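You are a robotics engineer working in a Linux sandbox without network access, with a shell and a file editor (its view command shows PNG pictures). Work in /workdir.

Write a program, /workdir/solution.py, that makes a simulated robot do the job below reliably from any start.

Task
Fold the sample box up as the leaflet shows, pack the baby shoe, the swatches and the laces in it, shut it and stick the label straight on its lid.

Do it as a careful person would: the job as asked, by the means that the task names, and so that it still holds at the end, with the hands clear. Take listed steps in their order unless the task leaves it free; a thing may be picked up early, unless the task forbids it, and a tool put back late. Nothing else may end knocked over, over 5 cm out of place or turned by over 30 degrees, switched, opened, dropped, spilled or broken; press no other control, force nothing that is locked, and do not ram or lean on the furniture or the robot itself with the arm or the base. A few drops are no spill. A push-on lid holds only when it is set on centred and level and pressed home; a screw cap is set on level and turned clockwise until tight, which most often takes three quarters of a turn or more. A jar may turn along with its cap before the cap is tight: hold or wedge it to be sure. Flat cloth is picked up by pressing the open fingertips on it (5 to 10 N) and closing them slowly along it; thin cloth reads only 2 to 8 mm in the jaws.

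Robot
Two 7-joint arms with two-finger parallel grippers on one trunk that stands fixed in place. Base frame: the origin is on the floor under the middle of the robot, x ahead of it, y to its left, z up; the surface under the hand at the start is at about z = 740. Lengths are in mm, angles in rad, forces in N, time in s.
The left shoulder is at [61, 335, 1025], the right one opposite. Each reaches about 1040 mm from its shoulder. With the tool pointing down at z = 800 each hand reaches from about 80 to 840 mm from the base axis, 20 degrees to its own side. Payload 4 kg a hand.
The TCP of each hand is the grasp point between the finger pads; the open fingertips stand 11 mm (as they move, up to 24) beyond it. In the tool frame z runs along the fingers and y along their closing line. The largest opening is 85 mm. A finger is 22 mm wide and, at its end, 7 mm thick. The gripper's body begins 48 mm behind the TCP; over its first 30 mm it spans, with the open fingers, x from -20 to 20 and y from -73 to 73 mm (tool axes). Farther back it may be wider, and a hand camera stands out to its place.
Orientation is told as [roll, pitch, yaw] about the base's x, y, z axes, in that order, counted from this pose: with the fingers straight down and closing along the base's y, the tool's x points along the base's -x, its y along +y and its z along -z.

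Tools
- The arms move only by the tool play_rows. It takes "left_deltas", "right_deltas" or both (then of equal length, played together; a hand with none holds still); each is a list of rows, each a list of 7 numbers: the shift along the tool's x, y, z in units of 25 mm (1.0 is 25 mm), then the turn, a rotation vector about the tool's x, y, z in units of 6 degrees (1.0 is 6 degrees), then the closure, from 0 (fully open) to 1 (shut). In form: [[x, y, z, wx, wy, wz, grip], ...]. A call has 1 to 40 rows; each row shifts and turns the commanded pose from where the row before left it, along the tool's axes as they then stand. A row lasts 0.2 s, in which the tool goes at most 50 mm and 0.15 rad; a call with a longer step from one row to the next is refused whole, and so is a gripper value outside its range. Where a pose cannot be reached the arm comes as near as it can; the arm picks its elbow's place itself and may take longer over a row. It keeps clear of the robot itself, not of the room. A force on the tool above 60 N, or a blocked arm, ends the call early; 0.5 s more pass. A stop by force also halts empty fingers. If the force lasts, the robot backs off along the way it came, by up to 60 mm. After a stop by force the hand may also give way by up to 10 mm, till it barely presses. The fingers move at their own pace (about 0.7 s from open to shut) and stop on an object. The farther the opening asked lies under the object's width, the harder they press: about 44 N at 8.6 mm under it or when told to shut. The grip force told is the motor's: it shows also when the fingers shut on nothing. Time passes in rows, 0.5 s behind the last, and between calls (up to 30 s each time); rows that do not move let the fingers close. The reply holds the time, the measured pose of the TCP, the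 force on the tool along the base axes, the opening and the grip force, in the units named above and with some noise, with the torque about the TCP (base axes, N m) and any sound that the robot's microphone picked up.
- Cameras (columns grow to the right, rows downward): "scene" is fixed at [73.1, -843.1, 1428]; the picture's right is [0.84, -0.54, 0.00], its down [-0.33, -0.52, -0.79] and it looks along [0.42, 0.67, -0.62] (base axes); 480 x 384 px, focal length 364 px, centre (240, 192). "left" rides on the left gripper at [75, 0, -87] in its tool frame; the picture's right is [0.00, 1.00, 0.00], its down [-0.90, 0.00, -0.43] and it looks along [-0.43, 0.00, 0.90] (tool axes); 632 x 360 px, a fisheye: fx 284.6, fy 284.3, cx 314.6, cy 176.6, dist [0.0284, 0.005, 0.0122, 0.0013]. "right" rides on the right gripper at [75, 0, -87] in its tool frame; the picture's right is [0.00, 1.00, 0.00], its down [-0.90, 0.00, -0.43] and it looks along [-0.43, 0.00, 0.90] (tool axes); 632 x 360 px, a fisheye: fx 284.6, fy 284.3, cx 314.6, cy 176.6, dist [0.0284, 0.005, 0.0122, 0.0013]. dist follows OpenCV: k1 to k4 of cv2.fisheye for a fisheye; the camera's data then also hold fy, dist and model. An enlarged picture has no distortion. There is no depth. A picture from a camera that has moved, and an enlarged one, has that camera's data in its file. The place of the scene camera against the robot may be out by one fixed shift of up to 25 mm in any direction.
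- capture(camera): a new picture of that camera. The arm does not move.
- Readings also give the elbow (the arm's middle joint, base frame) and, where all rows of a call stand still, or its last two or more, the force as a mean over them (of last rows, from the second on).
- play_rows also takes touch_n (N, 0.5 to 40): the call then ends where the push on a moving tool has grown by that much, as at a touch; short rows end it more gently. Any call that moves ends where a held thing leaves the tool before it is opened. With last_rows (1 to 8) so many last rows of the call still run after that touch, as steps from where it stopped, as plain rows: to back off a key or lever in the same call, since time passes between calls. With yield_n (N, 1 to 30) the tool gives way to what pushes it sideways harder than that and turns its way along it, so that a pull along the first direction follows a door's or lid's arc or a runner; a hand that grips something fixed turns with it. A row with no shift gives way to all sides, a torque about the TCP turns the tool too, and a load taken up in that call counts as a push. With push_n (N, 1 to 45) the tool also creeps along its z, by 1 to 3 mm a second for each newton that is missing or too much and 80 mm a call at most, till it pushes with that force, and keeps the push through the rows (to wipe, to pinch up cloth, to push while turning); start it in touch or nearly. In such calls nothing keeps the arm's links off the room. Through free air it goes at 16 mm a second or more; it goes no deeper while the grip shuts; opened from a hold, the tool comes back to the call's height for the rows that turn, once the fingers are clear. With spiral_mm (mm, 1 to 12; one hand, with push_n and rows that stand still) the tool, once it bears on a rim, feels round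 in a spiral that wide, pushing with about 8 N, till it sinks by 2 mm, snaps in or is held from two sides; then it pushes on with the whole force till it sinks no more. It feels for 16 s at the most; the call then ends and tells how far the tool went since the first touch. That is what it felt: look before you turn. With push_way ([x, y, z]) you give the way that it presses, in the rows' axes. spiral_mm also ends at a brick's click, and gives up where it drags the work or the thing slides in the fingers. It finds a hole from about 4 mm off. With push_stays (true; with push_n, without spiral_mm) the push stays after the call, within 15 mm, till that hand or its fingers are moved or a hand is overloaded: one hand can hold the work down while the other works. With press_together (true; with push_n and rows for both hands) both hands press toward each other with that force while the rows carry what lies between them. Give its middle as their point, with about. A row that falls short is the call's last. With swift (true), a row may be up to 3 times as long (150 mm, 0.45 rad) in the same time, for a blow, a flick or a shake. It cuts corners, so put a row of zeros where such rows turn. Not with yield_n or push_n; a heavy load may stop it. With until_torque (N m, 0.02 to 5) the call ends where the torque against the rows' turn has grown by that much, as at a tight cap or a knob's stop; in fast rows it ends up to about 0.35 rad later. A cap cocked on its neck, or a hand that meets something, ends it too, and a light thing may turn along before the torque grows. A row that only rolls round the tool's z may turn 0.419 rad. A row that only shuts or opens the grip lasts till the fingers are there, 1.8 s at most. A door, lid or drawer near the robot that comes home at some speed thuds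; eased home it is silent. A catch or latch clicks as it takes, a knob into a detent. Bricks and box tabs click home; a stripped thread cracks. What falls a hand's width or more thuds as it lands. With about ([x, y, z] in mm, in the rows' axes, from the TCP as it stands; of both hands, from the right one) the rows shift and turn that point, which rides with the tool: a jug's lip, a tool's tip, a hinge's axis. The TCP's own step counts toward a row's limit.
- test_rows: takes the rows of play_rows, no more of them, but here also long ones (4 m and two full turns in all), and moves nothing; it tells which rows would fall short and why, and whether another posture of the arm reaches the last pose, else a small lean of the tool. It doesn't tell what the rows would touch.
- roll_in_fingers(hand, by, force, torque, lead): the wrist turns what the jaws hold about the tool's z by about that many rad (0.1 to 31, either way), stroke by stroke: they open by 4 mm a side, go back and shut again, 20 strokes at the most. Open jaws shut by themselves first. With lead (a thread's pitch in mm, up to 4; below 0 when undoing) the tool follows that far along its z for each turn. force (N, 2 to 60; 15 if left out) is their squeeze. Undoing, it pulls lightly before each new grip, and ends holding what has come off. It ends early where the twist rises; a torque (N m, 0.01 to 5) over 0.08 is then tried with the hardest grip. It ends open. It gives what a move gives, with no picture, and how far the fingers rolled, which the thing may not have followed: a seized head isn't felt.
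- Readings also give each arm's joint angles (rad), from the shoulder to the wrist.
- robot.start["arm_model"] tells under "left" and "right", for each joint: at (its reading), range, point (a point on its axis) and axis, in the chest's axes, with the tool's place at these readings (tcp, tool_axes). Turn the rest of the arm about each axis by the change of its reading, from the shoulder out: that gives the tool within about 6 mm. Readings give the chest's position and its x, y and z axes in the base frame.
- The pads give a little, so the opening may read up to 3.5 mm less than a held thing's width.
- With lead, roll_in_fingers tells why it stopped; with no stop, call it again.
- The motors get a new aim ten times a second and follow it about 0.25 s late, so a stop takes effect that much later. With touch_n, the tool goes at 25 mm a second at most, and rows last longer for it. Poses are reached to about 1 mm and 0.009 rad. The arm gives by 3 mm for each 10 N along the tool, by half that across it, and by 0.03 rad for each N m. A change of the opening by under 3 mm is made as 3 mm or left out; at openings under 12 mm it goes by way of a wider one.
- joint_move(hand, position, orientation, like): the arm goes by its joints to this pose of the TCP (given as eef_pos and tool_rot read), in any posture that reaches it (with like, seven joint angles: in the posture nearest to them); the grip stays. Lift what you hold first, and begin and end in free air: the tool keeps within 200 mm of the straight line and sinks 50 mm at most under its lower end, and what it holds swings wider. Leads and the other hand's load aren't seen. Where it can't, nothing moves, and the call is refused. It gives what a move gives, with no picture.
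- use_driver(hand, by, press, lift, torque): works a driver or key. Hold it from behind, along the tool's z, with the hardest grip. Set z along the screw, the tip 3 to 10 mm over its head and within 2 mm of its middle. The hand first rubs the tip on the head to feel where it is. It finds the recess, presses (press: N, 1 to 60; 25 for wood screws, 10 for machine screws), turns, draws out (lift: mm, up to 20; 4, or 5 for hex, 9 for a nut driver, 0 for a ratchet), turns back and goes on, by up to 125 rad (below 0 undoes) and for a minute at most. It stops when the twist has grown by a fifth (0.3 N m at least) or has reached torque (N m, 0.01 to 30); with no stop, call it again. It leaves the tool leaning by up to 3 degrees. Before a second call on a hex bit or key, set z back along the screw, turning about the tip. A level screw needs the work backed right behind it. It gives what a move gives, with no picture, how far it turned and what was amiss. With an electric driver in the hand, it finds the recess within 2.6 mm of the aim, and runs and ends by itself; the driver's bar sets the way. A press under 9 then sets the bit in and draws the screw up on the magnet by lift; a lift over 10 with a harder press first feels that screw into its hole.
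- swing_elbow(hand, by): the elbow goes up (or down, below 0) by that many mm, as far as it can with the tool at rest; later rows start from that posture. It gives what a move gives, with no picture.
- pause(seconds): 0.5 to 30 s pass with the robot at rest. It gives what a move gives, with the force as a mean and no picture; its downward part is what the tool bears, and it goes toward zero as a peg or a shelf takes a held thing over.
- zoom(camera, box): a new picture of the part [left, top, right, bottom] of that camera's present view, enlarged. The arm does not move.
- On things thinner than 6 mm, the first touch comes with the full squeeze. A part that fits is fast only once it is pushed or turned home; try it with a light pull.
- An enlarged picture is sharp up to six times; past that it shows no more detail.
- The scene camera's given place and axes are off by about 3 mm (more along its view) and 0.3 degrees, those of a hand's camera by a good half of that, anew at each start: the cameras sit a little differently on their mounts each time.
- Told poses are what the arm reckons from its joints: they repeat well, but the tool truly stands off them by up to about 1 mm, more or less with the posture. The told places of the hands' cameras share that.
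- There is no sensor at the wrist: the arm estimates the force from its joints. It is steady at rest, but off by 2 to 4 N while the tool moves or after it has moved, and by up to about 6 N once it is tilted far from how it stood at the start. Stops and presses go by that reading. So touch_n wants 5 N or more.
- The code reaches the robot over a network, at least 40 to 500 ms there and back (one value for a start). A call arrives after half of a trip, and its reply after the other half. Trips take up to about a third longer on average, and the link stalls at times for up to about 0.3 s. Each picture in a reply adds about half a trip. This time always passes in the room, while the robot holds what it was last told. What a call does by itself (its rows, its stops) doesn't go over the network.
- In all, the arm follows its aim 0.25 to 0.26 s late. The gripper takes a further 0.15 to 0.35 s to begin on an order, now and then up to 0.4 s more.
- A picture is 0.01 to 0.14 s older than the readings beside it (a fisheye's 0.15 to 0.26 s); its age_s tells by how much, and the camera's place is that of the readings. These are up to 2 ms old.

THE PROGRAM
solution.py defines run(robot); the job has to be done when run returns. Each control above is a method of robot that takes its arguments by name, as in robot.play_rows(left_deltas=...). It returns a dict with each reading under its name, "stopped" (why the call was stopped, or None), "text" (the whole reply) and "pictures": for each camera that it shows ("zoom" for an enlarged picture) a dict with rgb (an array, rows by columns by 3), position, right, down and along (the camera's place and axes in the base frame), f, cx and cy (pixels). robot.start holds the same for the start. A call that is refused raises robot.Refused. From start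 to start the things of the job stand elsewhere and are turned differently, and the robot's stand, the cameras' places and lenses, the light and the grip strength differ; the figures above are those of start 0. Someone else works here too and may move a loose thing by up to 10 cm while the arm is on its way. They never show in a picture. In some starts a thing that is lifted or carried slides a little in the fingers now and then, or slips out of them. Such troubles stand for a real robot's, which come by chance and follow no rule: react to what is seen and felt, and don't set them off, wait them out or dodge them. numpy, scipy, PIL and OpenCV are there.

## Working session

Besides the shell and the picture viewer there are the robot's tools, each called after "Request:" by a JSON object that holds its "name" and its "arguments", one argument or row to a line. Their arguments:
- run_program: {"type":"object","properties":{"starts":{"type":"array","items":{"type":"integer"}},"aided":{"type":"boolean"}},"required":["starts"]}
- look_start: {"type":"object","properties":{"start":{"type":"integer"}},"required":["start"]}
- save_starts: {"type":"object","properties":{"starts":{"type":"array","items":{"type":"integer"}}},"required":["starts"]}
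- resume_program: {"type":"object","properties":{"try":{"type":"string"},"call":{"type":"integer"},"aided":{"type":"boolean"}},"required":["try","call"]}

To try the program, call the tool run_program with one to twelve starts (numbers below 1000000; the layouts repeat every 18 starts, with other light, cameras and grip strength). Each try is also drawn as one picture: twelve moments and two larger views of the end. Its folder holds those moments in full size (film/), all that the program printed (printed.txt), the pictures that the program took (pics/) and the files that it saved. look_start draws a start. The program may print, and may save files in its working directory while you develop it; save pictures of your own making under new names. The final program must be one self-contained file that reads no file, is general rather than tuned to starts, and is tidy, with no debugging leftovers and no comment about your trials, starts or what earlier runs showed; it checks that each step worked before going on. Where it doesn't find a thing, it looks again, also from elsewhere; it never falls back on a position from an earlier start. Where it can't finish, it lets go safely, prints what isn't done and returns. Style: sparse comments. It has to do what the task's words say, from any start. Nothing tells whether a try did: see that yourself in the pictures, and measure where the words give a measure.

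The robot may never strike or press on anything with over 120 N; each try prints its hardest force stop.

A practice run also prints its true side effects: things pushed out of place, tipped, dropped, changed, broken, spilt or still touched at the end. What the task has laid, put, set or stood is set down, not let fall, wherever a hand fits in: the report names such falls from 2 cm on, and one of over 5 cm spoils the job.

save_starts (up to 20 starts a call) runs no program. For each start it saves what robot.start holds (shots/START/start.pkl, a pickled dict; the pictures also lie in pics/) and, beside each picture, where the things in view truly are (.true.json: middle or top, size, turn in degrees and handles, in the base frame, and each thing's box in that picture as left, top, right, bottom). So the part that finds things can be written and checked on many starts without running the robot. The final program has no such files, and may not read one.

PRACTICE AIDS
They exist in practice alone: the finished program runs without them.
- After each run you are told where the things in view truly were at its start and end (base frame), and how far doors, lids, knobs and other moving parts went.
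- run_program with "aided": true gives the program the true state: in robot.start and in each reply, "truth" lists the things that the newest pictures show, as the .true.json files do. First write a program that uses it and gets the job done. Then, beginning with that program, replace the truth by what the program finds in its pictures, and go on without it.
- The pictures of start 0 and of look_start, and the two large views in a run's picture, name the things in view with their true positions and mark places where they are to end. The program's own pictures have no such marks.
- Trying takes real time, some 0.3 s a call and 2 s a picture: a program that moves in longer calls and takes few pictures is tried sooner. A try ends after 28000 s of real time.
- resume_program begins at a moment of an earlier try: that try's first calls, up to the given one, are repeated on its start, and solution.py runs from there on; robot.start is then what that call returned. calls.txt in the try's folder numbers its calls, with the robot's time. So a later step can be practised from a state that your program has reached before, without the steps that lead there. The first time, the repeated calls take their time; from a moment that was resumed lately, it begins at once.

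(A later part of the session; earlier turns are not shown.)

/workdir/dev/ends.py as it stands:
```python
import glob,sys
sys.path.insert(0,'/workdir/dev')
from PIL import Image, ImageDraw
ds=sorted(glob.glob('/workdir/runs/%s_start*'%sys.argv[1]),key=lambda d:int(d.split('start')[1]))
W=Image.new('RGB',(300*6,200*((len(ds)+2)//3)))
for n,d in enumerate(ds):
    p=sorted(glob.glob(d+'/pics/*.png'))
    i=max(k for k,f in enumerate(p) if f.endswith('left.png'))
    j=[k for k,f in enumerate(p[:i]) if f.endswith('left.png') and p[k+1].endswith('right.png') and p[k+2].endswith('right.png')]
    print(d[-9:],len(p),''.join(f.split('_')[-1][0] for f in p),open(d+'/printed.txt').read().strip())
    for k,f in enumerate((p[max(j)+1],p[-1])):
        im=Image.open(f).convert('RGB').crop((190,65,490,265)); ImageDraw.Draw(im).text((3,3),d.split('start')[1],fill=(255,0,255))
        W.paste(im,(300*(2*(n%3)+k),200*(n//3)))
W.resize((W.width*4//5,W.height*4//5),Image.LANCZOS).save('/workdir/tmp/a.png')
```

Request:
{"name": "run_program", "arguments": {
  "starts": [582,583,584,585,586,587,588,589,590,591]
}}

```text
start 582: the program ran to its end; ended at 598 s after 277 calls; force stops 0; side effects: none; picture: runs/100_start582/film.png
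truly, at the start (base frame, mm): sample box middle [490.0, -49.0, 741.0], turned -69.0 degrees; baby shoe middle [459.0, -343.0, 762.0], turned 76.0 degrees; sample box inside top [493.0, -48.0, 743.0], turned -69.0 degrees; swatches middle [716.0, -307.0, 748.0], turned 154.0 degrees; laces middle [569.0, 400.0, 749.0], turned 6.0 degrees; label middle [738.0, 260.0, 815.0], turned -95.0 degrees; sample box left back ear middle [537.0, 96.0, 741.0], turned to 0.0 degrees (shut 90.0, open 0.0); sample box left wall top middle [430.0, 104.0, 741.0], turned to 0.0 degrees (shut 90.0, open 0.0); sample box left inner wall middle [416.0, 138.0, 741.0], turned to 0.0 degrees (shut 90.0, open 0.0); sample box left outer wall middle [443.0, 69.0, 741.0], turned to 0.0 degrees (shut 90.0, open 0.0); sample box left lid wing middle [633.0, 122.0, 741.0], turned to 0.0 degrees (shut 90.0, open 0.0); sample box back wall middle [581.0, -14.0, 741.0], turned to -0.0 degrees (shut 90.0, open 0.0); sample box lid middle [671.0, 21.0, 741.0], turned to -0.0 degrees (shut 90.0, open 0.0); sample box left front ear middle [356.0, 26.0, 741.0], turned to -0.0 degrees (shut 90.0, open 0.0); sample box right front ear middle [443.0, -195.0, 741.0], turned to -0.0 degrees (shut 90.0, open 0.0); sample box right inner wall middle [563.0, -237.0, 741.0], turned to 0.0 degrees (shut 90.0, open 0.0)
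truly, at the end (base frame, mm): label middle [469.0, -2.0, 809.0], turned -89.0 degrees; football boot middle [583.0, -458.0, 775.0], turned 90.0 degrees; sample box left wall top middle [462.0, 111.0, 810.0], turned to 81.6 degrees (shut 90.0, open 0.0); sample box left inner wall middle [462.0, 108.0, 777.0], turned to 97.7 degrees (shut 90.0, open 0.0); sample box right wall top middle [466.0, -69.0, 810.0], turned to 83.7 degrees (shut 90.0, open 0.0); sample box right outer wall middle [466.0, -72.0, 776.0], turned to 89.6 degrees (shut 90.0, open 0.0); sample box right inner wall middle [466.0, -65.0, 777.0], turned to 95.7 degrees (shut 90.0, open 0.0); label feeder middle [775.0, 257.0, 777.0], turned -95.0 degrees; sample box lid middle [465.0, 21.0, 807.0], turned to 91.1 degrees (shut 90.0, open 0.0); sample box back wall middle [528.0, 23.0, 776.0], turned to 91.0 degrees (shut 90.0, open 0.0); sample box front wall middle [400.0, 20.0, 775.0], turned to 89.3 degrees (shut 90.0, open 0.0); leaflet middle [894.0, -371.0, 873.0], turned -91.0 degrees
truly, parts that move: sample box left back ear turns from 90 (shut) to 0 (open) degrees: 0 at the start, 0 to 172 on the way, 89.6 at the end; sample box left wall top turns from 90 (shut) to 0 (open) degrees: 0 at the start, 0 to 87.8 on the way, 81.6 at the end; sample box left inner wall turns from 90 (shut) to 0 (open) degrees: 0 at the start, 0 to 135 on the way, 97.7 at the end; sample box left outer wall turns from 90 (shut) to 0 (open) degrees: 0 at the start, -0.1 to 90.5 on the way, 89.7 at the end; sample box left lid wing turns from 90 (shut) to 0 (open) degrees: 0 at the start, -1.5 to 172 on the way, 103.2 at the end; sample box back wall turns from 90 (shut) to 0 (open) degrees: -0 at the start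, -0.7 to 123.8 on the way, 91 at the end; sample box lid turns from 90 (shut) to 0 (open) degrees: -0 at the start, -45.2 to 91.1 on the way, 91.1 at the end; sample box left front ear turns from 90 (shut) to 0 (open) degrees: -0 at the start, -1.2 to 170.6 on the way, 89.6 at the end

start 583: the program ran to its end; ended at 588 s after 295 calls; force stops 0; side effects: none; picture: runs/100_start583/film.png
truly, at the start (base frame, mm): sample box middle [369.0, -42.0, 741.0], turned -75.0 degrees; baby shoe middle [396.0, -361.0, 762.0], turned -121.0 degrees; sample box inside top [373.0, -41.0, 743.0], turned -75.0 degrees; swatches middle [576.0, -399.0, 748.0], turned -3.0 degrees; laces middle [376.0, 272.0, 749.0], turned 129.0 degrees; label middle [565.0, 297.0, 815.0], turned -123.0 degrees; sample box left lid wing middle [530.0, 111.0, 741.0], turned to 0.0 degrees (shut 90.0, open 0.0); sample box left back ear middle [432.0, 97.0, 741.0], turned to 0.0 degrees (shut 90.0, open 0.0); sample box lid middle [557.0, 7.0, 741.0], turned to -0.0 degrees (shut 90.0, open 0.0); label feeder middle [596.0, 277.0, 777.0], turned -123.0 degrees; sample box tuck flap middle [646.0, 30.0, 741.0], turned to -0.0 degrees (shut 90.0, open 0.0); sample box back wall middle [464.0, -18.0, 741.0], turned to -0.0 degrees (shut 90.0, open 0.0); sample box right inner wall middle [420.0, -237.0, 741.0], turned to 0.0 degrees (shut 90.0, open 0.0); sample box right wall top middle [410.0, -202.0, 741.0], turned to 0.0 degrees (shut 90.0, open 0.0); sample box left outer wall middle [336.0, 81.0, 741.0], turned to 0.0 degrees (shut 90.0, open 0.0); sample box right outer wall middle [401.0, -166.0, 741.0], turned to 0.0 degrees (shut 90.0, open 0.0)
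truly, at the end (base frame, mm): label middle [476.0, -78.0, 809.0], turned -95.0 degrees; label feeder middle [596.0, 277.0, 777.0], turned -123.0 degrees; sample box right wall top middle [462.0, -146.0, 810.0], turned to 80.6 degrees (shut 90.0, open 0.0); football boot middle [433.0, -508.0, 775.0], turned 90.0 degrees; sample box right outer wall middle [462.0, -149.0, 776.0], turned to 89.7 degrees (shut 90.0, open 0.0); leaflet middle [739.0, -425.0, 873.0], turned -90.0 degrees; sample box right lid wing middle [464.0, -133.0, 782.0], turned to 102.0 degrees (shut 90.0, open 0.0); sample box lid middle [471.0, -56.0, 807.0], turned to 91.0 degrees (shut 90.0, open 0.0); sample box back wall middle [533.0, -62.0, 776.0], turned to 91.1 degrees (shut 90.0, open 0.0); sample box left wall top middle [478.0, 34.0, 810.0], turned to 80.4 degrees (shut 90.0, open 0.0); sample box tuck flap middle [409.0, -51.0, 774.0], turned to 88.6 degrees (shut 90.0, open 0.0); sample box front wall middle [406.0, -50.0, 775.0], turned to 89.3 degrees (shut 90.0, open 0.0); sample box left outer wall middle [479.0, 37.0, 776.0], turned to 89.7 degrees (shut 90.0, open 0.0); sample box left inner wall middle [478.0, 30.0, 777.0], turned to 98.9 degrees (shut 90.0, open 0.0); sample box left lid wing middle [478.0, 20.0, 782.0], turned to 103.1 degrees (shut 90.0, open 0.0); light switch rocker middle [833.0, 500.0, 1193.0], turned to 7.0 degrees (shut -7.0, open 7.0)
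truly, parts that move: sample box left lid wing turns from 90 (shut) to 0 (open) degrees: 0 at the start, -1.5 to 172 on the way, 103.1 at the end; sample box left back ear turns from 90 (shut) to 0 (open) degrees: 0 at the start, 0 to 172 on the way, 89.6 at the end; sample box lid turns from 90 (shut) to 0 (open) degrees: -0 at the start, -46.2 to 91.1 on the way, 91 at the end; sample box tuck flap turns from 90 (shut) to 0 (open) degrees: -0 at the start, -0 to 114.7 on the way, 88.6 at the end; sample box back wall turns from 90 (shut) to 0 (open) degrees: -0 at the start, -0.8 to 130 on the way, 91.1 at the end; sample box right inner wall turns from 90 (shut) to 0 (open) degrees: 0 at the start, 0 to 135.1 on the way, 98.7 at the end; sample box right wall top turns from 90 (shut) to 0 (open) degrees: 0 at the start, 0 to 88.3 on the way, 80.6 at the end; sample box left outer wall turns from 90 (shut) to 0 (open) degrees: 0 at the start, -0.1 to 90.5 on the way, 89.7 at the end

start 584: the program ran to its end; ended at 578 s after 298 calls; force stops 0; side effects: none; picture: runs/100_start584/film.png
truly, at the start (base frame, mm): sample box middle [387.0, -6.0, 741.0], turned -94.0 degrees; baby shoe middle [378.0, -318.0, 762.0], turned -71.0 degrees; sample box inside top [391.0, -6.0, 743.0], turned -94.0 degrees; swatches middle [501.0, -303.0, 748.0], turned -14.0 degrees; laces middle [342.0, 334.0, 749.0], turned 126.0 degrees; label middle [545.0, 301.0, 815.0], turned -74.0 degrees; sample box right back ear middle [475.0, -131.0, 741.0], turned to 0.0 degrees (shut 90.0, open 0.0); sample box right inner wall middle [373.0, -207.0, 741.0], turned to 0.0 degrees (shut 90.0, open 0.0); sample box right wall top middle [376.0, -170.0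, 741.0], turned to 0.0 degrees (shut 90.0, open 0.0); sample box right lid wing middle [574.0, -127.0, 741.0], turned to 0.0 degrees (shut 90.0, open 0.0); sample box right outer wall middle [378.0, -133.0, 741.0], turned to 0.0 degrees (shut 90.0, open 0.0); football boot middle [483.0, -458.0, 775.0], turned 90.0 degrees; leaflet middle [742.0, -367.0, 873.0], turned -91.0 degrees; sample box left wall top middle [399.0, 158.0, 741.0], turned to 0.0 degrees (shut 90.0, open 0.0); sample box left inner wall middle [401.0, 195.0, 741.0], turned to 0.0 degrees (shut 90.0, open 0.0); sample box back wall middle [485.0, -13.0, 741.0], turned to -0.0 degrees (shut 90.0, open 0.0)
truly, at the end (base frame, mm): label middle [519.0, -28.0, 809.0], turned -89.0 degrees; label feeder middle [581.0, 311.0, 777.0], turned -74.0 degrees; football boot middle [483.0, -458.0, 775.0], turned 90.0 degrees; leaflet middle [742.0, -367.0, 873.0], turned -91.0 degrees; sample box right wall top middle [517.0, -97.0, 810.0], turned to 84.0 degrees (shut 90.0, open 0.0); sample box left wall top middle [513.0, 83.0, 810.0], turned to 82.2 degrees (shut 90.0, open 0.0); sample box right outer wall middle [517.0, -101.0, 776.0], turned to 89.6 degrees (shut 90.0, open 0.0); sample box right inner wall middle [517.0, -94.0, 777.0], turned to 95.4 degrees (shut 90.0, open 0.0); sample box right lid wing middle [517.0, -84.0, 782.0], turned to 101.4 degrees (shut 90.0, open 0.0); sample box left outer wall middle [513.0, 86.0, 776.0], turned to 89.6 degrees (shut 90.0, open 0.0); sample box left inner wall middle [513.0, 79.0, 777.0], turned to 97.1 degrees (shut 90.0, open 0.0); sample box left lid wing middle [513.0, 69.0, 782.0], turned to 103.1 degrees (shut 90.0, open 0.0); sample box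 lid middle [515.0, -7.0, 807.0], turned to 91.1 degrees (shut 90.0, open 0.0); sample box front wall middle [450.0, -9.0, 775.0], turned to 89.3 degrees (shut 90.0, open 0.0); sample box back wall middle [578.0, -6.0, 776.0], turned to 91.0 degrees (shut 90.0, open 0.0); shoe jack middle [525.0, -699.0, 793.0], turned -180.0 degrees
truly, parts that move: sample box right back ear turns from 90 (shut) to 0 (open) degrees: 0 at the start, 0 to 172 on the way, 89.6 at the end; sample box right inner wall turns from 90 (shut) to 0 (open) degrees: 0 at the start, 0 to 133.6 on the way, 95.4 at the end; sample box right wall top turns from 90 (shut) to 0 (open) degrees: 0 at the start, 0 to 87.5 on the way, 84 at the end; sample box right lid wing turns from 90 (shut) to 0 (open) degrees: 0 at the start, -1.5 to 172 on the way, 101.4 at the end; sample box right outer wall turns from 90 (shut) to 0 (open) degrees: 0 at the start, -1.9 to 90.5 on the way, 89.6 at the end; sample box left wall top turns from 90 (shut) to 0 (open) degrees: 0 at the start, 0 to 88.9 on the way, 82.2 at the end; sample box left inner wall turns from 90 (shut) to 0 (open) degrees: 0 at the start, 0 to 138.5 on the way, 97.1 at the end; sample box back wall turns from 90 (shut) to 0 (open) degrees: -0 at the start, -0.6 to 132.1 on the way, 91 at the end

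start 585: the program ran to its end; ended at 148 s after 58 calls; force stops 1, the hardest at 66 N; side effects: none; picture: runs/100_start585/film.png
truly, at the start (base frame, mm): sample box middle [373.0, 96.0, 741.0], turned -96.0 degrees; baby shoe middle [266.0, -158.0, 762.0], turned 166.0 degrees; sample box inside top [377.0, 95.0, 743.0], turned -96.0 degrees; swatches middle [583.0, -207.0, 748.0], turned -103.0 degrees; laces middle [297.0, 326.0, 749.0], turned 101.0 degrees; label middle [454.0, 423.0, 815.0], turned -95.0 degrees; label feeder middle [491.0, 420.0, 777.0], turned -95.0 degrees; sample box right back ear middle [458.0, -32.0, 741.0], turned to 0.0 degrees (shut 90.0, open 0.0); sample box right inner wall middle [353.0, -105.0, 741.0], turned to 0.0 degrees (shut 90.0, open 0.0); sample box right wall top middle [357.0, -68.0, 741.0], turned to 0.0 degrees (shut 90.0, open 0.0); sample box right outer wall middle [361.0, -31.0, 741.0], turned to 0.0 degrees (shut 90.0, open 0.0); sample box right lid wing middle [557.0, -31.0, 741.0], turned to 0.0 degrees (shut 90.0, open 0.0); sample box left inner wall middle [393.0, 296.0, 741.0], turned to 0.0 degrees (shut 90.0, open 0.0); sample box left wall top middle [390.0, 260.0, 741.0], turned to 0.0 degrees (shut 90.0, open 0.0); sample box left outer wall middle [386.0, 223.0, 741.0], turned to 0.0 degrees (shut 90.0, open 0.0); sample box back wall middle [471.0, 86.0, 741.0], turned to 0.0 degrees (shut 90.0, open 0.0)
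truly, at the end (base frame, mm): sample box middle [418.0, 32.0, 741.0], turned -90.0 degrees; baby shoe middle [310.0, -234.0, 762.0], turned 175.0 degrees; sample box inside top [422.0, 32.0, 743.0], turned -90.0 degrees; swatches middle [583.0, -207.0, 748.0], turned -103.0 degrees; laces middle [297.0, 326.0, 749.0], turned 101.0 degrees; label middle [454.0, 423.0, 815.0], turned -95.0 degrees; sample box left lid wing middle [536.0, 140.0, 861.0], turned to 1.4 degrees (shut 90.0, open 0.0); sample box right front ear middle [379.0, -56.0, 777.0], turned to 93.5 degrees (shut 90.0, open 0.0); sample box front wall middle [350.0, 32.0, 775.0], turned to 83.6 degrees (shut 90.0, open 0.0); sample box left back ear middle [493.0, 151.0, 772.0], turned to -0.7 degrees (shut 90.0, open 0.0); sample box tuck flap middle [581.0, 33.0, 941.0], turned to 0.0 degrees (shut 90.0, open 0.0); sample box right back ear middle [467.0, -58.0, 783.0], turned to 89.6 degrees (shut 90.0, open 0.0); sample box lid middle [537.0, 33.0, 860.0], turned to -7.1 degrees (shut 90.0, open 0.0); sample box right outer wall middle [418.0, -95.0, 742.0], turned to 0.5 degrees (shut 90.0, open 0.0); sample box right lid wing middle [541.0, -74.0, 858.0], turned to -9.4 degrees (shut 90.0, open 0.0); sample box right wall top middle [419.0, -133.0, 742.0], turned to 0.2 degrees (shut 90.0, open 0.0)
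truly, parts that move: sample box right back ear turns from 90 (shut) to 0 (open) degrees: 0 at the start, -0.7 to 159.6 on the way, 89.6 at the end; sample box right inner wall turns from 90 (shut) to 0 (open) degrees: 0 at the start, 0 to 0.2 on the way, 0.2 at the end; sample box right wall top turns from 90 (shut) to 0 (open) degrees: 0 at the start, 0 to 0.2 on the way, 0.2 at the end; sample box right outer wall turns from 90 (shut) to 0 (open) degrees: 0 at the start, -1.6 to 3 on the way, 0.5 at the end; sample box right lid wing turns from 90 (shut) to 0 (open) degrees: 0 at the start, -9.4 to 0 on the way, -9.4 at the end; sample box left inner wall turns from 90 (shut) to 0 (open) degrees: 0 at the start, 0 to 0 on the way, 0 at the end; sample box left wall top turns from 90 (shut) to 0 (open) degrees: 0 at the start, 0 to 0 on the way, 0 at the end; sample box left outer wall turns from 90 (shut) to 0 (open) degrees: 0 at the start, 0 to 0 on the way, 0 at the end
Stopped: stopped in row 12 (right hand): the force on the tool passed its limit at 66 N (the readings are from after the stop); the commanded pose is now the measured one. Not done: folding the box, packing the baby shoe, packing the swatches, packing the laces, shutting the box, labelling it.

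start 586: the program ran to its end; ended at 655 s after 288 calls; force stops 0; side effects: none; picture: runs/100_start586/film.png
truly, at the start (base frame, mm): sample box middle [495.0, 68.0, 741.0], turned -116.0 degrees; baby shoe middle [697.0, -179.0, 762.0], turned 101.0 degrees; sample box inside top [498.0, 67.0, 743.0], turned -116.0 degrees; swatches middle [521.0, -162.0, 748.0], turned 102.0 degrees; laces middle [463.0, 332.0, 749.0], turned -10.0 degrees; label middle [657.0, 386.0, 815.0], turned -115.0 degrees; sample box left front ear middle [459.0, 217.0, 741.0], turned to -0.0 degrees (shut 90.0, open 0.0); sample box left inner wall middle [583.0, 250.0, 741.0], turned to 0.0 degrees (shut 90.0, open 0.0); sample box left wall top middle [567.0, 217.0, 741.0], turned to 0.0 degrees (shut 90.0, open 0.0); sample box left outer wall middle [550.0, 183.0, 741.0], turned to 0.0 degrees (shut 90.0, open 0.0); sample box front wall middle [407.0, 111.0, 741.0], turned to 0.0 degrees (shut 90.0, open 0.0); sample box right inner wall middle [407.0, -113.0, 741.0], turned to 0.0 degrees (shut 90.0, open 0.0); sample box right wall top middle [423.0, -80.0, 741.0], turned to 0.0 degrees (shut 90.0, open 0.0); sample box right outer wall middle [439.0, -47.0, 741.0], turned to 0.0 degrees (shut 90.0, open 0.0); label feeder middle [690.0, 370.0, 777.0], turned -115.0 degrees; sample box right back ear middle [530.0, -81.0, 741.0], turned to 0.0 degrees (shut 90.0, open 0.0)
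truly, at the end (base frame, mm): label middle [535.0, 87.0, 809.0], turned -101.0 degrees; sample box left wall top middle [553.0, 198.0, 810.0], turned to 82.7 degrees (shut 90.0, open 0.0); football boot middle [583.0, -408.0, 775.0], turned 90.0 degrees; sample box left outer wall middle [554.0, 201.0, 776.0], turned to 89.6 degrees (shut 90.0, open 0.0); sample box left inner wall middle [553.0, 194.0, 777.0], turned to 96.6 degrees (shut 90.0, open 0.0); sample box left lid wing middle [551.0, 184.0, 782.0], turned to 103.2 degrees (shut 90.0, open 0.0); label feeder middle [690.0, 370.0, 777.0], turned -115.0 degrees; sample box lid middle [536.0, 109.0, 807.0], turned to 91.1 degrees (shut 90.0, open 0.0); sample box front wall middle [473.0, 122.0, 775.0], turned to 89.3 degrees (shut 90.0, open 0.0); sample box tuck flap middle [476.0, 121.0, 774.0], turned to 88.5 degrees (shut 90.0, open 0.0); sample box back wall middle [598.0, 97.0, 776.0], turned to 91.0 degrees (shut 90.0, open 0.0); sample box right wall top middle [518.0, 21.0, 810.0], turned to 81.0 degrees (shut 90.0, open 0.0); sample box right inner wall middle [519.0, 25.0, 777.0], turned to 98.3 degrees (shut 90.0, open 0.0); shoe jack middle [625.0, -649.0, 793.0], turned 180.0 degrees; sample box right outer wall middle [518.0, 18.0, 776.0], turned to 89.7 degrees (shut 90.0, open 0.0); leaflet middle [881.0, -314.0, 873.0], turned -90.0 degrees
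truly, parts that move: sample box left front ear turns from 90 (shut) to 0 (open) degrees: -0 at the start, -0 to 171.1 on the way, 89.6 at the end; sample box left inner wall turns from 90 (shut) to 0 (open) degrees: 0 at the start, 0 to 133.7 on the way, 96.6 at the end; sample box left wall top turns from 90 (shut) to 0 (open) degrees: 0 at the start, 0 to 87.6 on the way, 82.7 at the end; sample box left outer wall turns from 90 (shut) to 0 (open) degrees: 0 at the start, -0.1 to 90.5 on the way, 89.6 at the end; sample box front wall turns from 90 (shut) to 0 (open) degrees: 0 at the start, 0 to 142.3 on the way, 89.3 at the end; sample box right inner wall turns from 90 (shut) to 0 (open) degrees: 0 at the start, 0 to 134.8 on the way, 98.3 at the end; sample box right wall top turns from 90 (shut) to 0 (open) degrees: 0 at the start, -0.2 to 87.6 on the way, 81 at the end; sample box right outer wall turns from 90 (shut) to 0 (open) degrees: 0 at the start, -1.9 to 90.5 on the way, 89.7 at the end

start 587: the program ran to its end; ended at 680 s after 278 calls; force stops 0; side effects: none; picture: runs/100_start587/film.png
truly, at the start (base frame, mm): sample box middle [408.0, -93.0, 741.0], turned -79.0 degrees; baby shoe middle [317.0, -336.0, 762.0], turned -110.0 degrees; sample box inside top [412.0, -92.0, 743.0], turned -79.0 degrees; swatches middle [517.0, -373.0, 748.0], turned -156.0 degrees; laces middle [287.0, 176.0, 749.0], turned -23.0 degrees; label middle [417.0, 296.0, 815.0], turned -69.0 degrees; label feeder middle [452.0, 309.0, 777.0], turned -69.0 degrees; sample box left back ear middle [481.0, 42.0, 741.0], turned to 0.0 degrees (shut 90.0, open 0.0); sample box left lid wing middle [580.0, 49.0, 741.0], turned to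 0.0 degrees (shut 90.0, open 0.0); sample box left inner wall middle [370.0, 105.0, 741.0], turned to 0.0 degrees (shut 90.0, open 0.0); leaflet middle [720.0, -412.0, 873.0], turned -91.0 degrees; sample box left wall top middle [377.0, 69.0, 741.0], turned to 0.0 degrees (shut 90.0, open 0.0); sample box left outer wall middle [384.0, 32.0, 741.0], turned to 0.0 degrees (shut 90.0, open 0.0); sample box right inner wall middle [446.0, -291.0, 741.0], turned to 0.0 degrees (shut 90.0, open 0.0); football boot middle [433.0, -508.0, 775.0], turned 90.0 degrees; sample box right wall top middle [439.0, -255.0, 741.0], turned to 0.0 degrees (shut 90.0, open 0.0)
truly, at the end (base frame, mm): label middle [475.0, -63.0, 809.0], turned -89.0 degrees; label feeder middle [452.0, 316.0, 777.0], turned -71.0 degrees; leaflet middle [720.0, -412.0, 873.0], turned -91.0 degrees; sample box right wall top middle [473.0, -129.0, 810.0], turned to 79.7 degrees (shut 90.0, open 0.0); football boot middle [433.0, -508.0, 775.0], turned 90.0 degrees; sample box right outer wall middle [473.0, -132.0, 776.0], turned to 89.7 degrees (shut 90.0, open 0.0); sample box right inner wall middle [473.0, -125.0, 777.0], turned to 99.6 degrees (shut 90.0, open 0.0); sample box right lid wing middle [473.0, -116.0, 782.0], turned to 102.2 degrees (shut 90.0, open 0.0); sample box left wall top middle [471.0, 51.0, 810.0], turned to 80.6 degrees (shut 90.0, open 0.0); sample box lid middle [472.0, -39.0, 807.0], turned to 91.1 degrees (shut 90.0, open 0.0); sample box left outer wall middle [471.0, 55.0, 776.0], turned to 89.7 degrees (shut 90.0, open 0.0); sample box left inner wall middle [471.0, 47.0, 777.0], turned to 98.7 degrees (shut 90.0, open 0.0); sample box back wall middle [535.0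, -38.0, 776.0], turned to 91.0 degrees (shut 90.0, open 0.0); sample box left lid wing middle [471.0, 37.0, 782.0], turned to 103.2 degrees (shut 90.0, open 0.0); sample box tuck flap middle [411.0, -40.0, 774.0], turned to 88.5 degrees (shut 90.0, open 0.0); sample box front wall middle [408.0, -40.0, 775.0], turned to 89.3 degrees (shut 90.0, open 0.0)
truly, parts that move: sample box left back ear turns from 90 (shut) to 0 (open) degrees: 0 at the start, 0 to 172 on the way, 89.6 at the end; sample box left lid wing turns from 90 (shut) to 0 (open) degrees: 0 at the start, -1.4 to 172 on the way, 103.2 at the end; sample box left inner wall turns from 90 (shut) to 0 (open) degrees: 0 at the start, 0 to 136.9 on the way, 98.7 at the end; sample box left wall top turns from 90 (shut) to 0 (open) degrees: 0 at the start, 0 to 88.7 on the way, 80.6 at the end; sample box left outer wall turns from 90 (shut) to 0 (open) degrees: 0 at the start, 0 to 90.5 on the way, 89.7 at the end; sample box right inner wall turns from 90 (shut) to 0 (open) degrees: 0 at the start, 0 to 134.5 on the way, 99.6 at the end; sample box right wall top turns from 90 (shut) to 0 (open) degrees: 0 at the start, -0.1 to 83.6 on the way, 79.7 at the end; sample box right outer wall turns from 90 (shut) to 0 (open) degrees: 0 at the start, -1.9 to 90.5 on the way, 89.7 at the end

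start 588: the program ran to its end; ended at 623 s after 288 calls; force stops 0; side effects: none; picture: runs/100_start588/film.png
truly, at the start (base frame, mm): sample box middle [532.0, 60.0, 741.0], turned -81.0 degrees; baby shoe middle [625.0, -255.0, 762.0], turned -11.0 degrees; sample box inside top [536.0, 60.0, 743.0], turned -81.0 degrees; swatches middle [333.0, -173.0, 748.0], turned 163.0 degrees; laces middle [340.0, 398.0, 749.0], turned -23.0 degrees; label middle [623.0, 323.0, 815.0], turned -94.0 degrees; sample box right front ear middle [456.0, -73.0, 741.0], turned to -0.0 degrees (shut 90.0, open 0.0); sample box right wall top middle [559.0, -103.0, 741.0], turned to 0.0 degrees (shut 90.0, open 0.0); sample box right inner wall middle [565.0, -139.0, 741.0], turned to 0.0 degrees (shut 90.0, open 0.0); sample box right outer wall middle [553.0, -66.0, 741.0], turned to 0.0 degrees (shut 90.0, open 0.0); sample box left front ear middle [418.0, 162.0, 741.0], turned to -0.0 degrees (shut 90.0, open 0.0); sample box left wall top middle [506.0, 222.0, 741.0], turned to 0.0 degrees (shut 90.0, open 0.0); sample box left inner wall middle [500.0, 259.0, 741.0], turned to 0.0 degrees (shut 90.0, open 0.0); sample box left outer wall middle [512.0, 186.0, 741.0], turned to 0.0 degrees (shut 90.0, open 0.0); sample box front wall middle [436.0, 44.0, 741.0], turned to 0.0 degrees (shut 90.0, open 0.0); sample box right back ear middle [647.0, -42.0, 741.0], turned to 0.0 degrees (shut 90.0, open 0.0)
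truly, at the end (base frame, mm): label middle [436.0, 32.0, 809.0], turned -93.0 degrees; football boot middle [483.0, -408.0, 775.0], turned 90.0 degrees; label feeder middle [660.0, 321.0, 777.0], turned -94.0 degrees; sample box left wall top middle [439.0, 142.0, 810.0], turned to 81.1 degrees (shut 90.0, open 0.0); sample box left outer wall middle [439.0, 146.0, 776.0], turned to 89.7 degrees (shut 90.0, open 0.0); sample box left inner wall middle [438.0, 139.0, 777.0], turned to 98.2 degrees (shut 90.0, open 0.0); sample box left lid wing middle [438.0, 128.0, 782.0], turned to 103.2 degrees (shut 90.0, open 0.0); leaflet middle [789.0, -325.0, 873.0], turned -90.0 degrees; sample box lid middle [432.0, 52.0, 807.0], turned to 91.1 degrees (shut 90.0, open 0.0); sample box right wall top middle [425.0, -37.0, 810.0], turned to 85.1 degrees (shut 90.0, open 0.0); sample box back wall middle [495.0, 48.0, 776.0], turned to 91.0 degrees (shut 90.0, open 0.0); sample box right outer wall middle [425.0, -41.0, 776.0], turned to 89.6 degrees (shut 90.0, open 0.0); sample box right inner wall middle [426.0, -34.0, 777.0], turned to 94.3 degrees (shut 90.0, open 0.0); sample box front wall middle [368.0, 57.0, 775.0], turned to 89.4 degrees (shut 90.0, open 0.0)
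truly, parts that move: sample box right front ear turns from 90 (shut) to 0 (open) degrees: -0 at the start, -9.4 to 166.2 on the way, 89.6 at the end; sample box right wall top turns from 90 (shut) to 0 (open) degrees: 0 at the start, -0.1 to 88.4 on the way, 85.1 at the end; sample box right inner wall turns from 90 (shut) to 0 (open) degrees: 0 at the start, 0 to 132 on the way, 94.3 at the end; sample box right outer wall turns from 90 (shut) to 0 (open) degrees: 0 at the start, -1.9 to 90.5 on the way, 89.6 at the end; sample box left front ear turns from 90 (shut) to 0 (open) degrees: -0 at the start, -0 to 172 on the way, 89.6 at the end; sample box left wall top turns from 90 (shut) to 0 (open) degrees: 0 at the start, 0 to 88.7 on the way, 81.1 at the end; sample box left inner wall turns from 90 (shut) to 0 (open) degrees: 0 at the start, 0 to 133.7 on the way, 98.2 at the end; sample box left outer wall turns from 90 (shut) to 0 (open) degrees: 0 at the start, 0 to 90.5 on the way, 89.7 at the end

start 589: the program ran to its end; ended at 630 s after 306 calls; force stops 0; side effects: none; picture: runs/100_start589/film.png
truly, at the start (base frame, mm): sample box middle [376.0, -65.0, 741.0], turned -94.0 degrees; baby shoe middle [333.0, -393.0, 762.0], turned 62.0 degrees; sample box inside top [380.0, -65.0, 743.0], turned -94.0 degrees; swatches middle [458.0, -433.0, 748.0], turned 109.0 degrees; laces middle [290.0, 190.0, 749.0], turned 91.0 degrees; label middle [482.0, 255.0, 815.0], turned -123.0 degrees; sample box left back ear middle [481.0, 46.0, 741.0], turned to 0.0 degrees (shut 90.0, open 0.0); leaflet middle [739.0, -459.0, 873.0], turned -90.0 degrees; sample box left outer wall middle [385.0, 62.0, 741.0], turned to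 0.0 degrees (shut 90.0, open 0.0); sample box left wall top middle [388.0, 99.0, 741.0], turned to 0.0 degrees (shut 90.0, open 0.0); sample box left inner wall middle [391.0, 136.0, 741.0], turned to 0.0 degrees (shut 90.0, open 0.0); sample box back wall middle [474.0, -72.0, 741.0], turned to -0.0 degrees (shut 90.0, open 0.0); sample box left lid wing middle [579.0, 27.0, 741.0], turned to 0.0 degrees (shut 90.0, open 0.0); label feeder middle [513.0, 234.0, 777.0], turned -123.0 degrees; sample box lid middle [570.0, -80.0, 741.0], turned to -0.0 degrees (shut 90.0, open 0.0); sample box right lid wing middle [562.0, -187.0, 741.0], turned to 0.0 degrees (shut 90.0, open 0.0)
truly, at the end (base frame, mm): sample box inside top [470.0, -88.0, 743.0], turned -92.0 degrees; label middle [467.0, -110.0, 809.0], turned -91.0 degrees; label feeder middle [513.0, 234.0, 777.0], turned -123.0 degrees; sample box right wall top middle [463.0, -178.0, 810.0], turned to 80.8 degrees (shut 90.0, open 0.0); sample box right outer wall middle [463.0, -181.0, 776.0], turned to 89.7 degrees (shut 90.0, open 0.0); leaflet middle [739.0, -459.0, 873.0], turned -90.0 degrees; sample box lid middle [467.0, -87.0, 807.0], turned to 91.1 degrees (shut 90.0, open 0.0); football boot middle [433.0, -558.0, 775.0], turned 90.0 degrees; sample box back wall middle [530.0, -90.0, 776.0], turned to 91.1 degrees (shut 90.0, open 0.0); sample box tuck flap middle [405.0, -85.0, 774.0], turned to 88.6 degrees (shut 90.0, open 0.0); sample box front wall middle [402.0, -85.0, 775.0], turned to 89.3 degrees (shut 90.0, open 0.0); sample box left wall top middle [470.0, 3.0, 810.0], turned to 81.0 degrees (shut 90.0, open 0.0); sample box left lid wing middle [470.0, -11.0, 782.0], turned to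 103.2 degrees (shut 90.0, open 0.0); sample box left inner wall middle [470.0, -1.0, 777.0], turned to 98.3 degrees (shut 90.0, open 0.0); sample box left outer wall middle [470.0, 6.0, 776.0], turned to 89.7 degrees (shut 90.0, open 0.0)
truly, parts that move: sample box left back ear turns from 90 (shut) to 0 (open) degrees: 0 at the start, 0 to 172 on the way, 89.6 at the end; sample box left outer wall turns from 90 (shut) to 0 (open) degrees: 0 at the start, 0 to 90.5 on the way, 89.7 at the end; sample box left wall top turns from 90 (shut) to 0 (open) degrees: 0 at the start, 0 to 88.9 on the way, 81 at the end; sample box left inner wall turns from 90 (shut) to 0 (open) degrees: 0 at the start, 0 to 135.4 on the way, 98.3 at the end; sample box back wall turns from 90 (shut) to 0 (open) degrees: -0 at the start, -0.7 to 131.7 on the way, 91.1 at the end; sample box left lid wing turns from 90 (shut) to 0 (open) degrees: 0 at the start, -1.3 to 172 on the way, 103.2 at the end; sample box lid turns from 90 (shut) to 0 (open) degrees: -0 at the start, -47.3 to 91.1 on the way, 91.1 at the end; sample box right lid wing turns from 90 (shut) to 0 (open) degrees: 0 at the start, -1.5 to 172 on the way, 101.4 at the end

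start 590: the program ran to its end; ended at 612 s after 281 calls; force stops 0; side effects: none; picture: runs/100_start590/film.png
truly, at the start (base frame, mm): sample box middle [499.0, 30.0, 741.0], turned -87.0 degrees; baby shoe middle [430.0, -272.0, 762.0], turned 92.0 degrees; sample box inside top [503.0, 31.0, 743.0], turned -87.0 degrees; swatches middle [657.0, -300.0, 748.0], turned 6.0 degrees; laces middle [415.0, 345.0, 749.0], turned -164.0 degrees; label middle [535.0, 403.0, 815.0], turned -80.0 degrees; sample box left inner wall middle [487.0, 232.0, 741.0], turned to 0.0 degrees (shut 90.0, open 0.0); sample box left wall top middle [489.0, 195.0, 741.0], turned to 0.0 degrees (shut 90.0, open 0.0); sample box left outer wall middle [491.0, 158.0, 741.0], turned to 0.0 degrees (shut 90.0, open 0.0); label feeder middle [572.0, 410.0, 777.0], turned -80.0 degrees; sample box right front ear middle [409.0, -94.0, 741.0], turned to -0.0 degrees (shut 90.0, open 0.0); sample box right inner wall middle [511.0, -171.0, 741.0], turned to 0.0 degrees (shut 90.0, open 0.0); sample box right wall top middle [509.0, -134.0, 741.0], turned to 0.0 degrees (shut 90.0, open 0.0); sample box left front ear middle [395.0, 143.0, 741.0], turned to -0.0 degrees (shut 90.0, open 0.0); sample box left back ear middle [588.0, 155.0, 741.0], turned to 0.0 degrees (shut 90.0, open 0.0); sample box right outer wall middle [506.0, -97.0, 741.0], turned to 0.0 degrees (shut 90.0, open 0.0)
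truly, at the end (base frame, mm): label middle [502.0, 23.0, 809.0], turned -87.0 degrees; label feeder middle [572.0, 410.0, 777.0], turned -80.0 degrees; football boot middle [533.0, -408.0, 775.0], turned 90.0 degrees; sample box left wall top middle [495.0, 134.0, 810.0], turned to 82.8 degrees (shut 90.0, open 0.0); sample box left outer wall middle [495.0, 137.0, 776.0], turned to 89.6 degrees (shut 90.0, open 0.0); sample box left inner wall middle [495.0, 130.0, 777.0], turned to 96.5 degrees (shut 90.0, open 0.0); sample box left lid wing middle [496.0, 120.0, 782.0], turned to 103.1 degrees (shut 90.0, open 0.0); sample box right wall top middle [502.0, -47.0, 810.0], turned to 85.3 degrees (shut 90.0, open 0.0); sample box lid middle [499.0, 43.0, 807.0], turned to 91.1 degrees (shut 90.0, open 0.0); sample box right outer wall middle [502.0, -50.0, 776.0], turned to 89.6 degrees (shut 90.0, open 0.0); sample box right inner wall middle [502.0, -43.0, 777.0], turned to 94.0 degrees (shut 90.0, open 0.0); leaflet middle [839.0, -325.0, 873.0], turned -90.0 degrees; sample box back wall middle [562.0, 46.0, 776.0], turned to 91.0 degrees (shut 90.0, open 0.0); shoe jack middle [575.0, -649.0, 793.0], turned 180.0 degrees; sample box front wall middle [434.0, 41.0, 775.0], turned to 89.3 degrees (shut 90.0, open 0.0)
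truly, parts that move: sample box left inner wall turns from 90 (shut) to 0 (open) degrees: 0 at the start, 0 to 134.8 on the way, 96.5 at the end; sample box left wall top turns from 90 (shut) to 0 (open) degrees: 0 at the start, 0 to 88.7 on the way, 82.8 at the end; sample box left outer wall turns from 90 (shut) to 0 (open) degrees: 0 at the start, -0.1 to 90.5 on the way, 89.6 at the end; sample box right front ear turns from 90 (shut) to 0 (open) degrees: -0 at the start, -12.2 to 169.2 on the way, 89.6 at the end; sample box right inner wall turns from 90 (shut) to 0 (open) degrees: 0 at the start, 0 to 135.2 on the way, 94 at the end; sample box right wall top turns from 90 (shut) to 0 (open) degrees: 0 at the start, -0.3 to 89.7 on the way, 85.3 at the end; sample box left front ear turns from 90 (shut) to 0 (open) degrees: -0 at the start, -0 to 171 on the way, 89.6 at the end; sample box left back ear turns from 90 (shut) to 0 (open) degrees: 0 at the start, 0 to 172 on the way, 89.6 at the end

start 591: the program ran to its end; ended at 575 s after 292 calls; force stops 0; side effects: none; picture: runs/100_start591/film.png
truly, at the start (base frame, mm): sample box middle [467.0, 13.0, 741.0], turned -80.0 degrees; baby shoe middle [415.0, -290.0, 762.0], turned -107.0 degrees; sample box inside top [471.0, 13.0, 743.0], turned -80.0 degrees; swatches middle [553.0, -281.0, 748.0], turned 145.0 degrees; laces middle [466.0, 315.0, 749.0], turned 51.0 degrees; label middle [586.0, 327.0, 815.0], turned -86.0 degrees; sample box right front ear middle [392.0, -121.0, 741.0], turned to -0.0 degrees (shut 90.0, open 0.0); sample box right wall top middle [495.0, -150.0, 741.0], turned to 0.0 degrees (shut 90.0, open 0.0); sample box right outer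 wall middle [489.0, -113.0, 741.0], turned to 0.0 degrees (shut 90.0, open 0.0); sample box right inner wall middle [502.0, -186.0, 741.0], turned to 0.0 degrees (shut 90.0, open 0.0); sample box left inner wall middle [432.0, 211.0, 741.0], turned to 0.0 degrees (shut 90.0, open 0.0); label feeder middle [623.0, 330.0, 777.0], turned -86.0 degrees; sample box left wall top middle [438.0, 175.0, 741.0], turned to 0.0 degrees (shut 90.0, open 0.0); sample box left outer wall middle [445.0, 138.0, 741.0], turned to 0.0 degrees (shut 90.0, open 0.0); sample box left back ear middle [542.0, 146.0, 741.0], turned to 0.0 degrees (shut 90.0, open 0.0); sample box front wall middle [371.0, -4.0, 741.0], turned to 0.0 degrees (shut 90.0, open 0.0)
truly, at the end (base frame, mm): label middle [507.0, -9.0, 809.0], turned -90.0 degrees; label feeder middle [623.0, 330.0, 777.0], turned -86.0 degrees; football boot middle [483.0, -458.0, 775.0], turned 90.0 degrees; sample box left wall top middle [503.0, 102.0, 810.0], turned to 80.9 degrees (shut 90.0, open 0.0); leaflet middle [776.0, -361.0, 873.0], turned -91.0 degrees; sample box right wall top middle [504.0, -78.0, 810.0], turned to 80.8 degrees (shut 90.0, open 0.0); sample box left outer wall middle [503.0, 106.0, 776.0], turned to 89.7 degrees (shut 90.0, open 0.0); sample box left inner wall middle [503.0, 98.0, 777.0], turned to 98.5 degrees (shut 90.0, open 0.0); sample box left lid wing middle [503.0, 88.0, 782.0], turned to 103.2 degrees (shut 90.0, open 0.0); sample box right outer wall middle [504.0, -81.0, 776.0], turned to 89.7 degrees (shut 90.0, open 0.0); sample box right inner wall middle [504.0, -74.0, 777.0], turned to 98.5 degrees (shut 90.0, open 0.0); sample box lid middle [504.0, 12.0, 807.0], turned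 to 91.1 degrees (shut 90.0, open 0.0); sample box back wall middle [567.0, 13.0, 776.0], turned to 91.0 degrees (shut 90.0, open 0.0); sample box front wall middle [439.0, 12.0, 775.0], turned to 89.4 degrees (shut 90.0, open 0.0)
truly, parts that move: sample box right front ear turns from 90 (shut) to 0 (open) degrees: -0 at the start, -9.1 to 170.3 on the way, 89.6 at the end; sample box right wall top turns from 90 (shut) to 0 (open) degrees: 0 at the start, -0.7 to 84.5 on the way, 80.8 at the end; sample box right outer wall turns from 90 (shut) to 0 (open) degrees: 0 at the start, -1.9 to 90.5 on the way, 89.7 at the end; sample box right inner wall turns from 90 (shut) to 0 (open) degrees: 0 at the start, 0 to 129.5 on the way, 98.5 at the end; sample box left inner wall turns from 90 (shut) to 0 (open) degrees: 0 at the start, 0 to 134.6 on the way, 98.5 at the end; sample box left wall top turns from 90 (shut) to 0 (open) degrees: 0 at the start, 0 to 88.8 on the way, 80.9 at the end; sample box left outer wall turns from 90 (shut) to 0 (open) degrees: 0 at the start, -0.1 to 90.4 on the way, 89.7 at the end; sample box left back ear turns from 90 (shut) to 0 (open) degrees: 0 at the start, 0 to 172 on the way, 89.6 at the end
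```

```bash
cd /workdir && python3 dev/ends.py 100; cat runs/100_start585/calls.txt | cut -c1-220 | tail -40; ls runs/100_start585 runs/100_start585/pics runs/100_start585/film
```

```text
_start582 33 lrslrlrlrrrrrrlllrrrrrrlllrrrlrrr 
_start583 37 lrslrlrlrrrrrrlllrrrrrrrrrrlllrrrlrrr 
_start584 36 lrslrlrlrrrrrrlllrrrrrrrrrlllrrrlrrr 
_start585 12 lrslrlrlrrrr Stopped: stopped in row 12 (right hand): the force on the tool passed its limit at 66 N (the readings are from after the stop); the commanded pose is now the measured one. Not done: folding the box, packing the baby shoe, packing the swatches, packing the laces, shutting the box, labelling it.
19 45.6 s pause
20 46.0 s capture
21 47.7 s play_rows
22 50.3 s play_rows
23 53.9 s play_rows
24 56.9 s pause
25 58.2 s play_rows
26 59.6 s pause
27 59.9 s capture
28 62.6 s play_rows
29 64.1 s play_rows
30 65.8 s play_rows
31 69.4 s play_rows
32 74.4 s play_rows
33 77.1 s play_rows
34 80.1 s play_rows
35 84.2 s play_rows
36 95.1 s pause
37 98.0 s play_rows
38 100.3 s play_rows
39 102.8 s play_rows
40 105.6 s pause
41 108.2 s play_rows
42 109.7 s play_rows
43 110.8 s play_rows
44 112.0 s play_rows
45 115.0 s play_rows
46 116.3 s play_rows
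47 119.8 s play_rows
48 121.2 s pause
49 121.5 s capture
50 128.4 s play_rows
51 130.4 s play_rows
52 136.6 s play_rows
53 138.6 s play_rows
54 141.7 s play_rows
55 142.8 s play_rows
56 144.2 s play_rows
57 146.1 s play_rows
58 148.2 s play_rows
runs/100_start585:
calls.txt
film
film.png
pics
printed.txt
solution.py

runs/100_start585/film:
00_0s.png
01_20s.png
02_36s.png
03_43s.png
04_54s.png
05_66s.png
06_80s.png
07_100s.png
08_112s.png
09_120s.png
10_137s.png
11_148s.png

runs/100_start585/pics:
000_left.json
000_left.png
000_right.json
000_right.png
000_scene.json
000_scene.png
008_left.json
008_left.png
009_right.json
009_right.png
013_left.json
013_left.png
014_right.json
014_right.png
019_left.json
019_left.png
020_right.json
020_right.png
025_right.json
025_right.png
035_right.json
035_right.png
065_right.json
065_right.pngTraceback (most recent call last):
  File "/workdir/dev/ends.py", line 11, in <module>
    for k,f in enumerate((p[max(j)+1],p[-1])):
                            ~~~^^^
ValueError: max() iterable argument is empty
```

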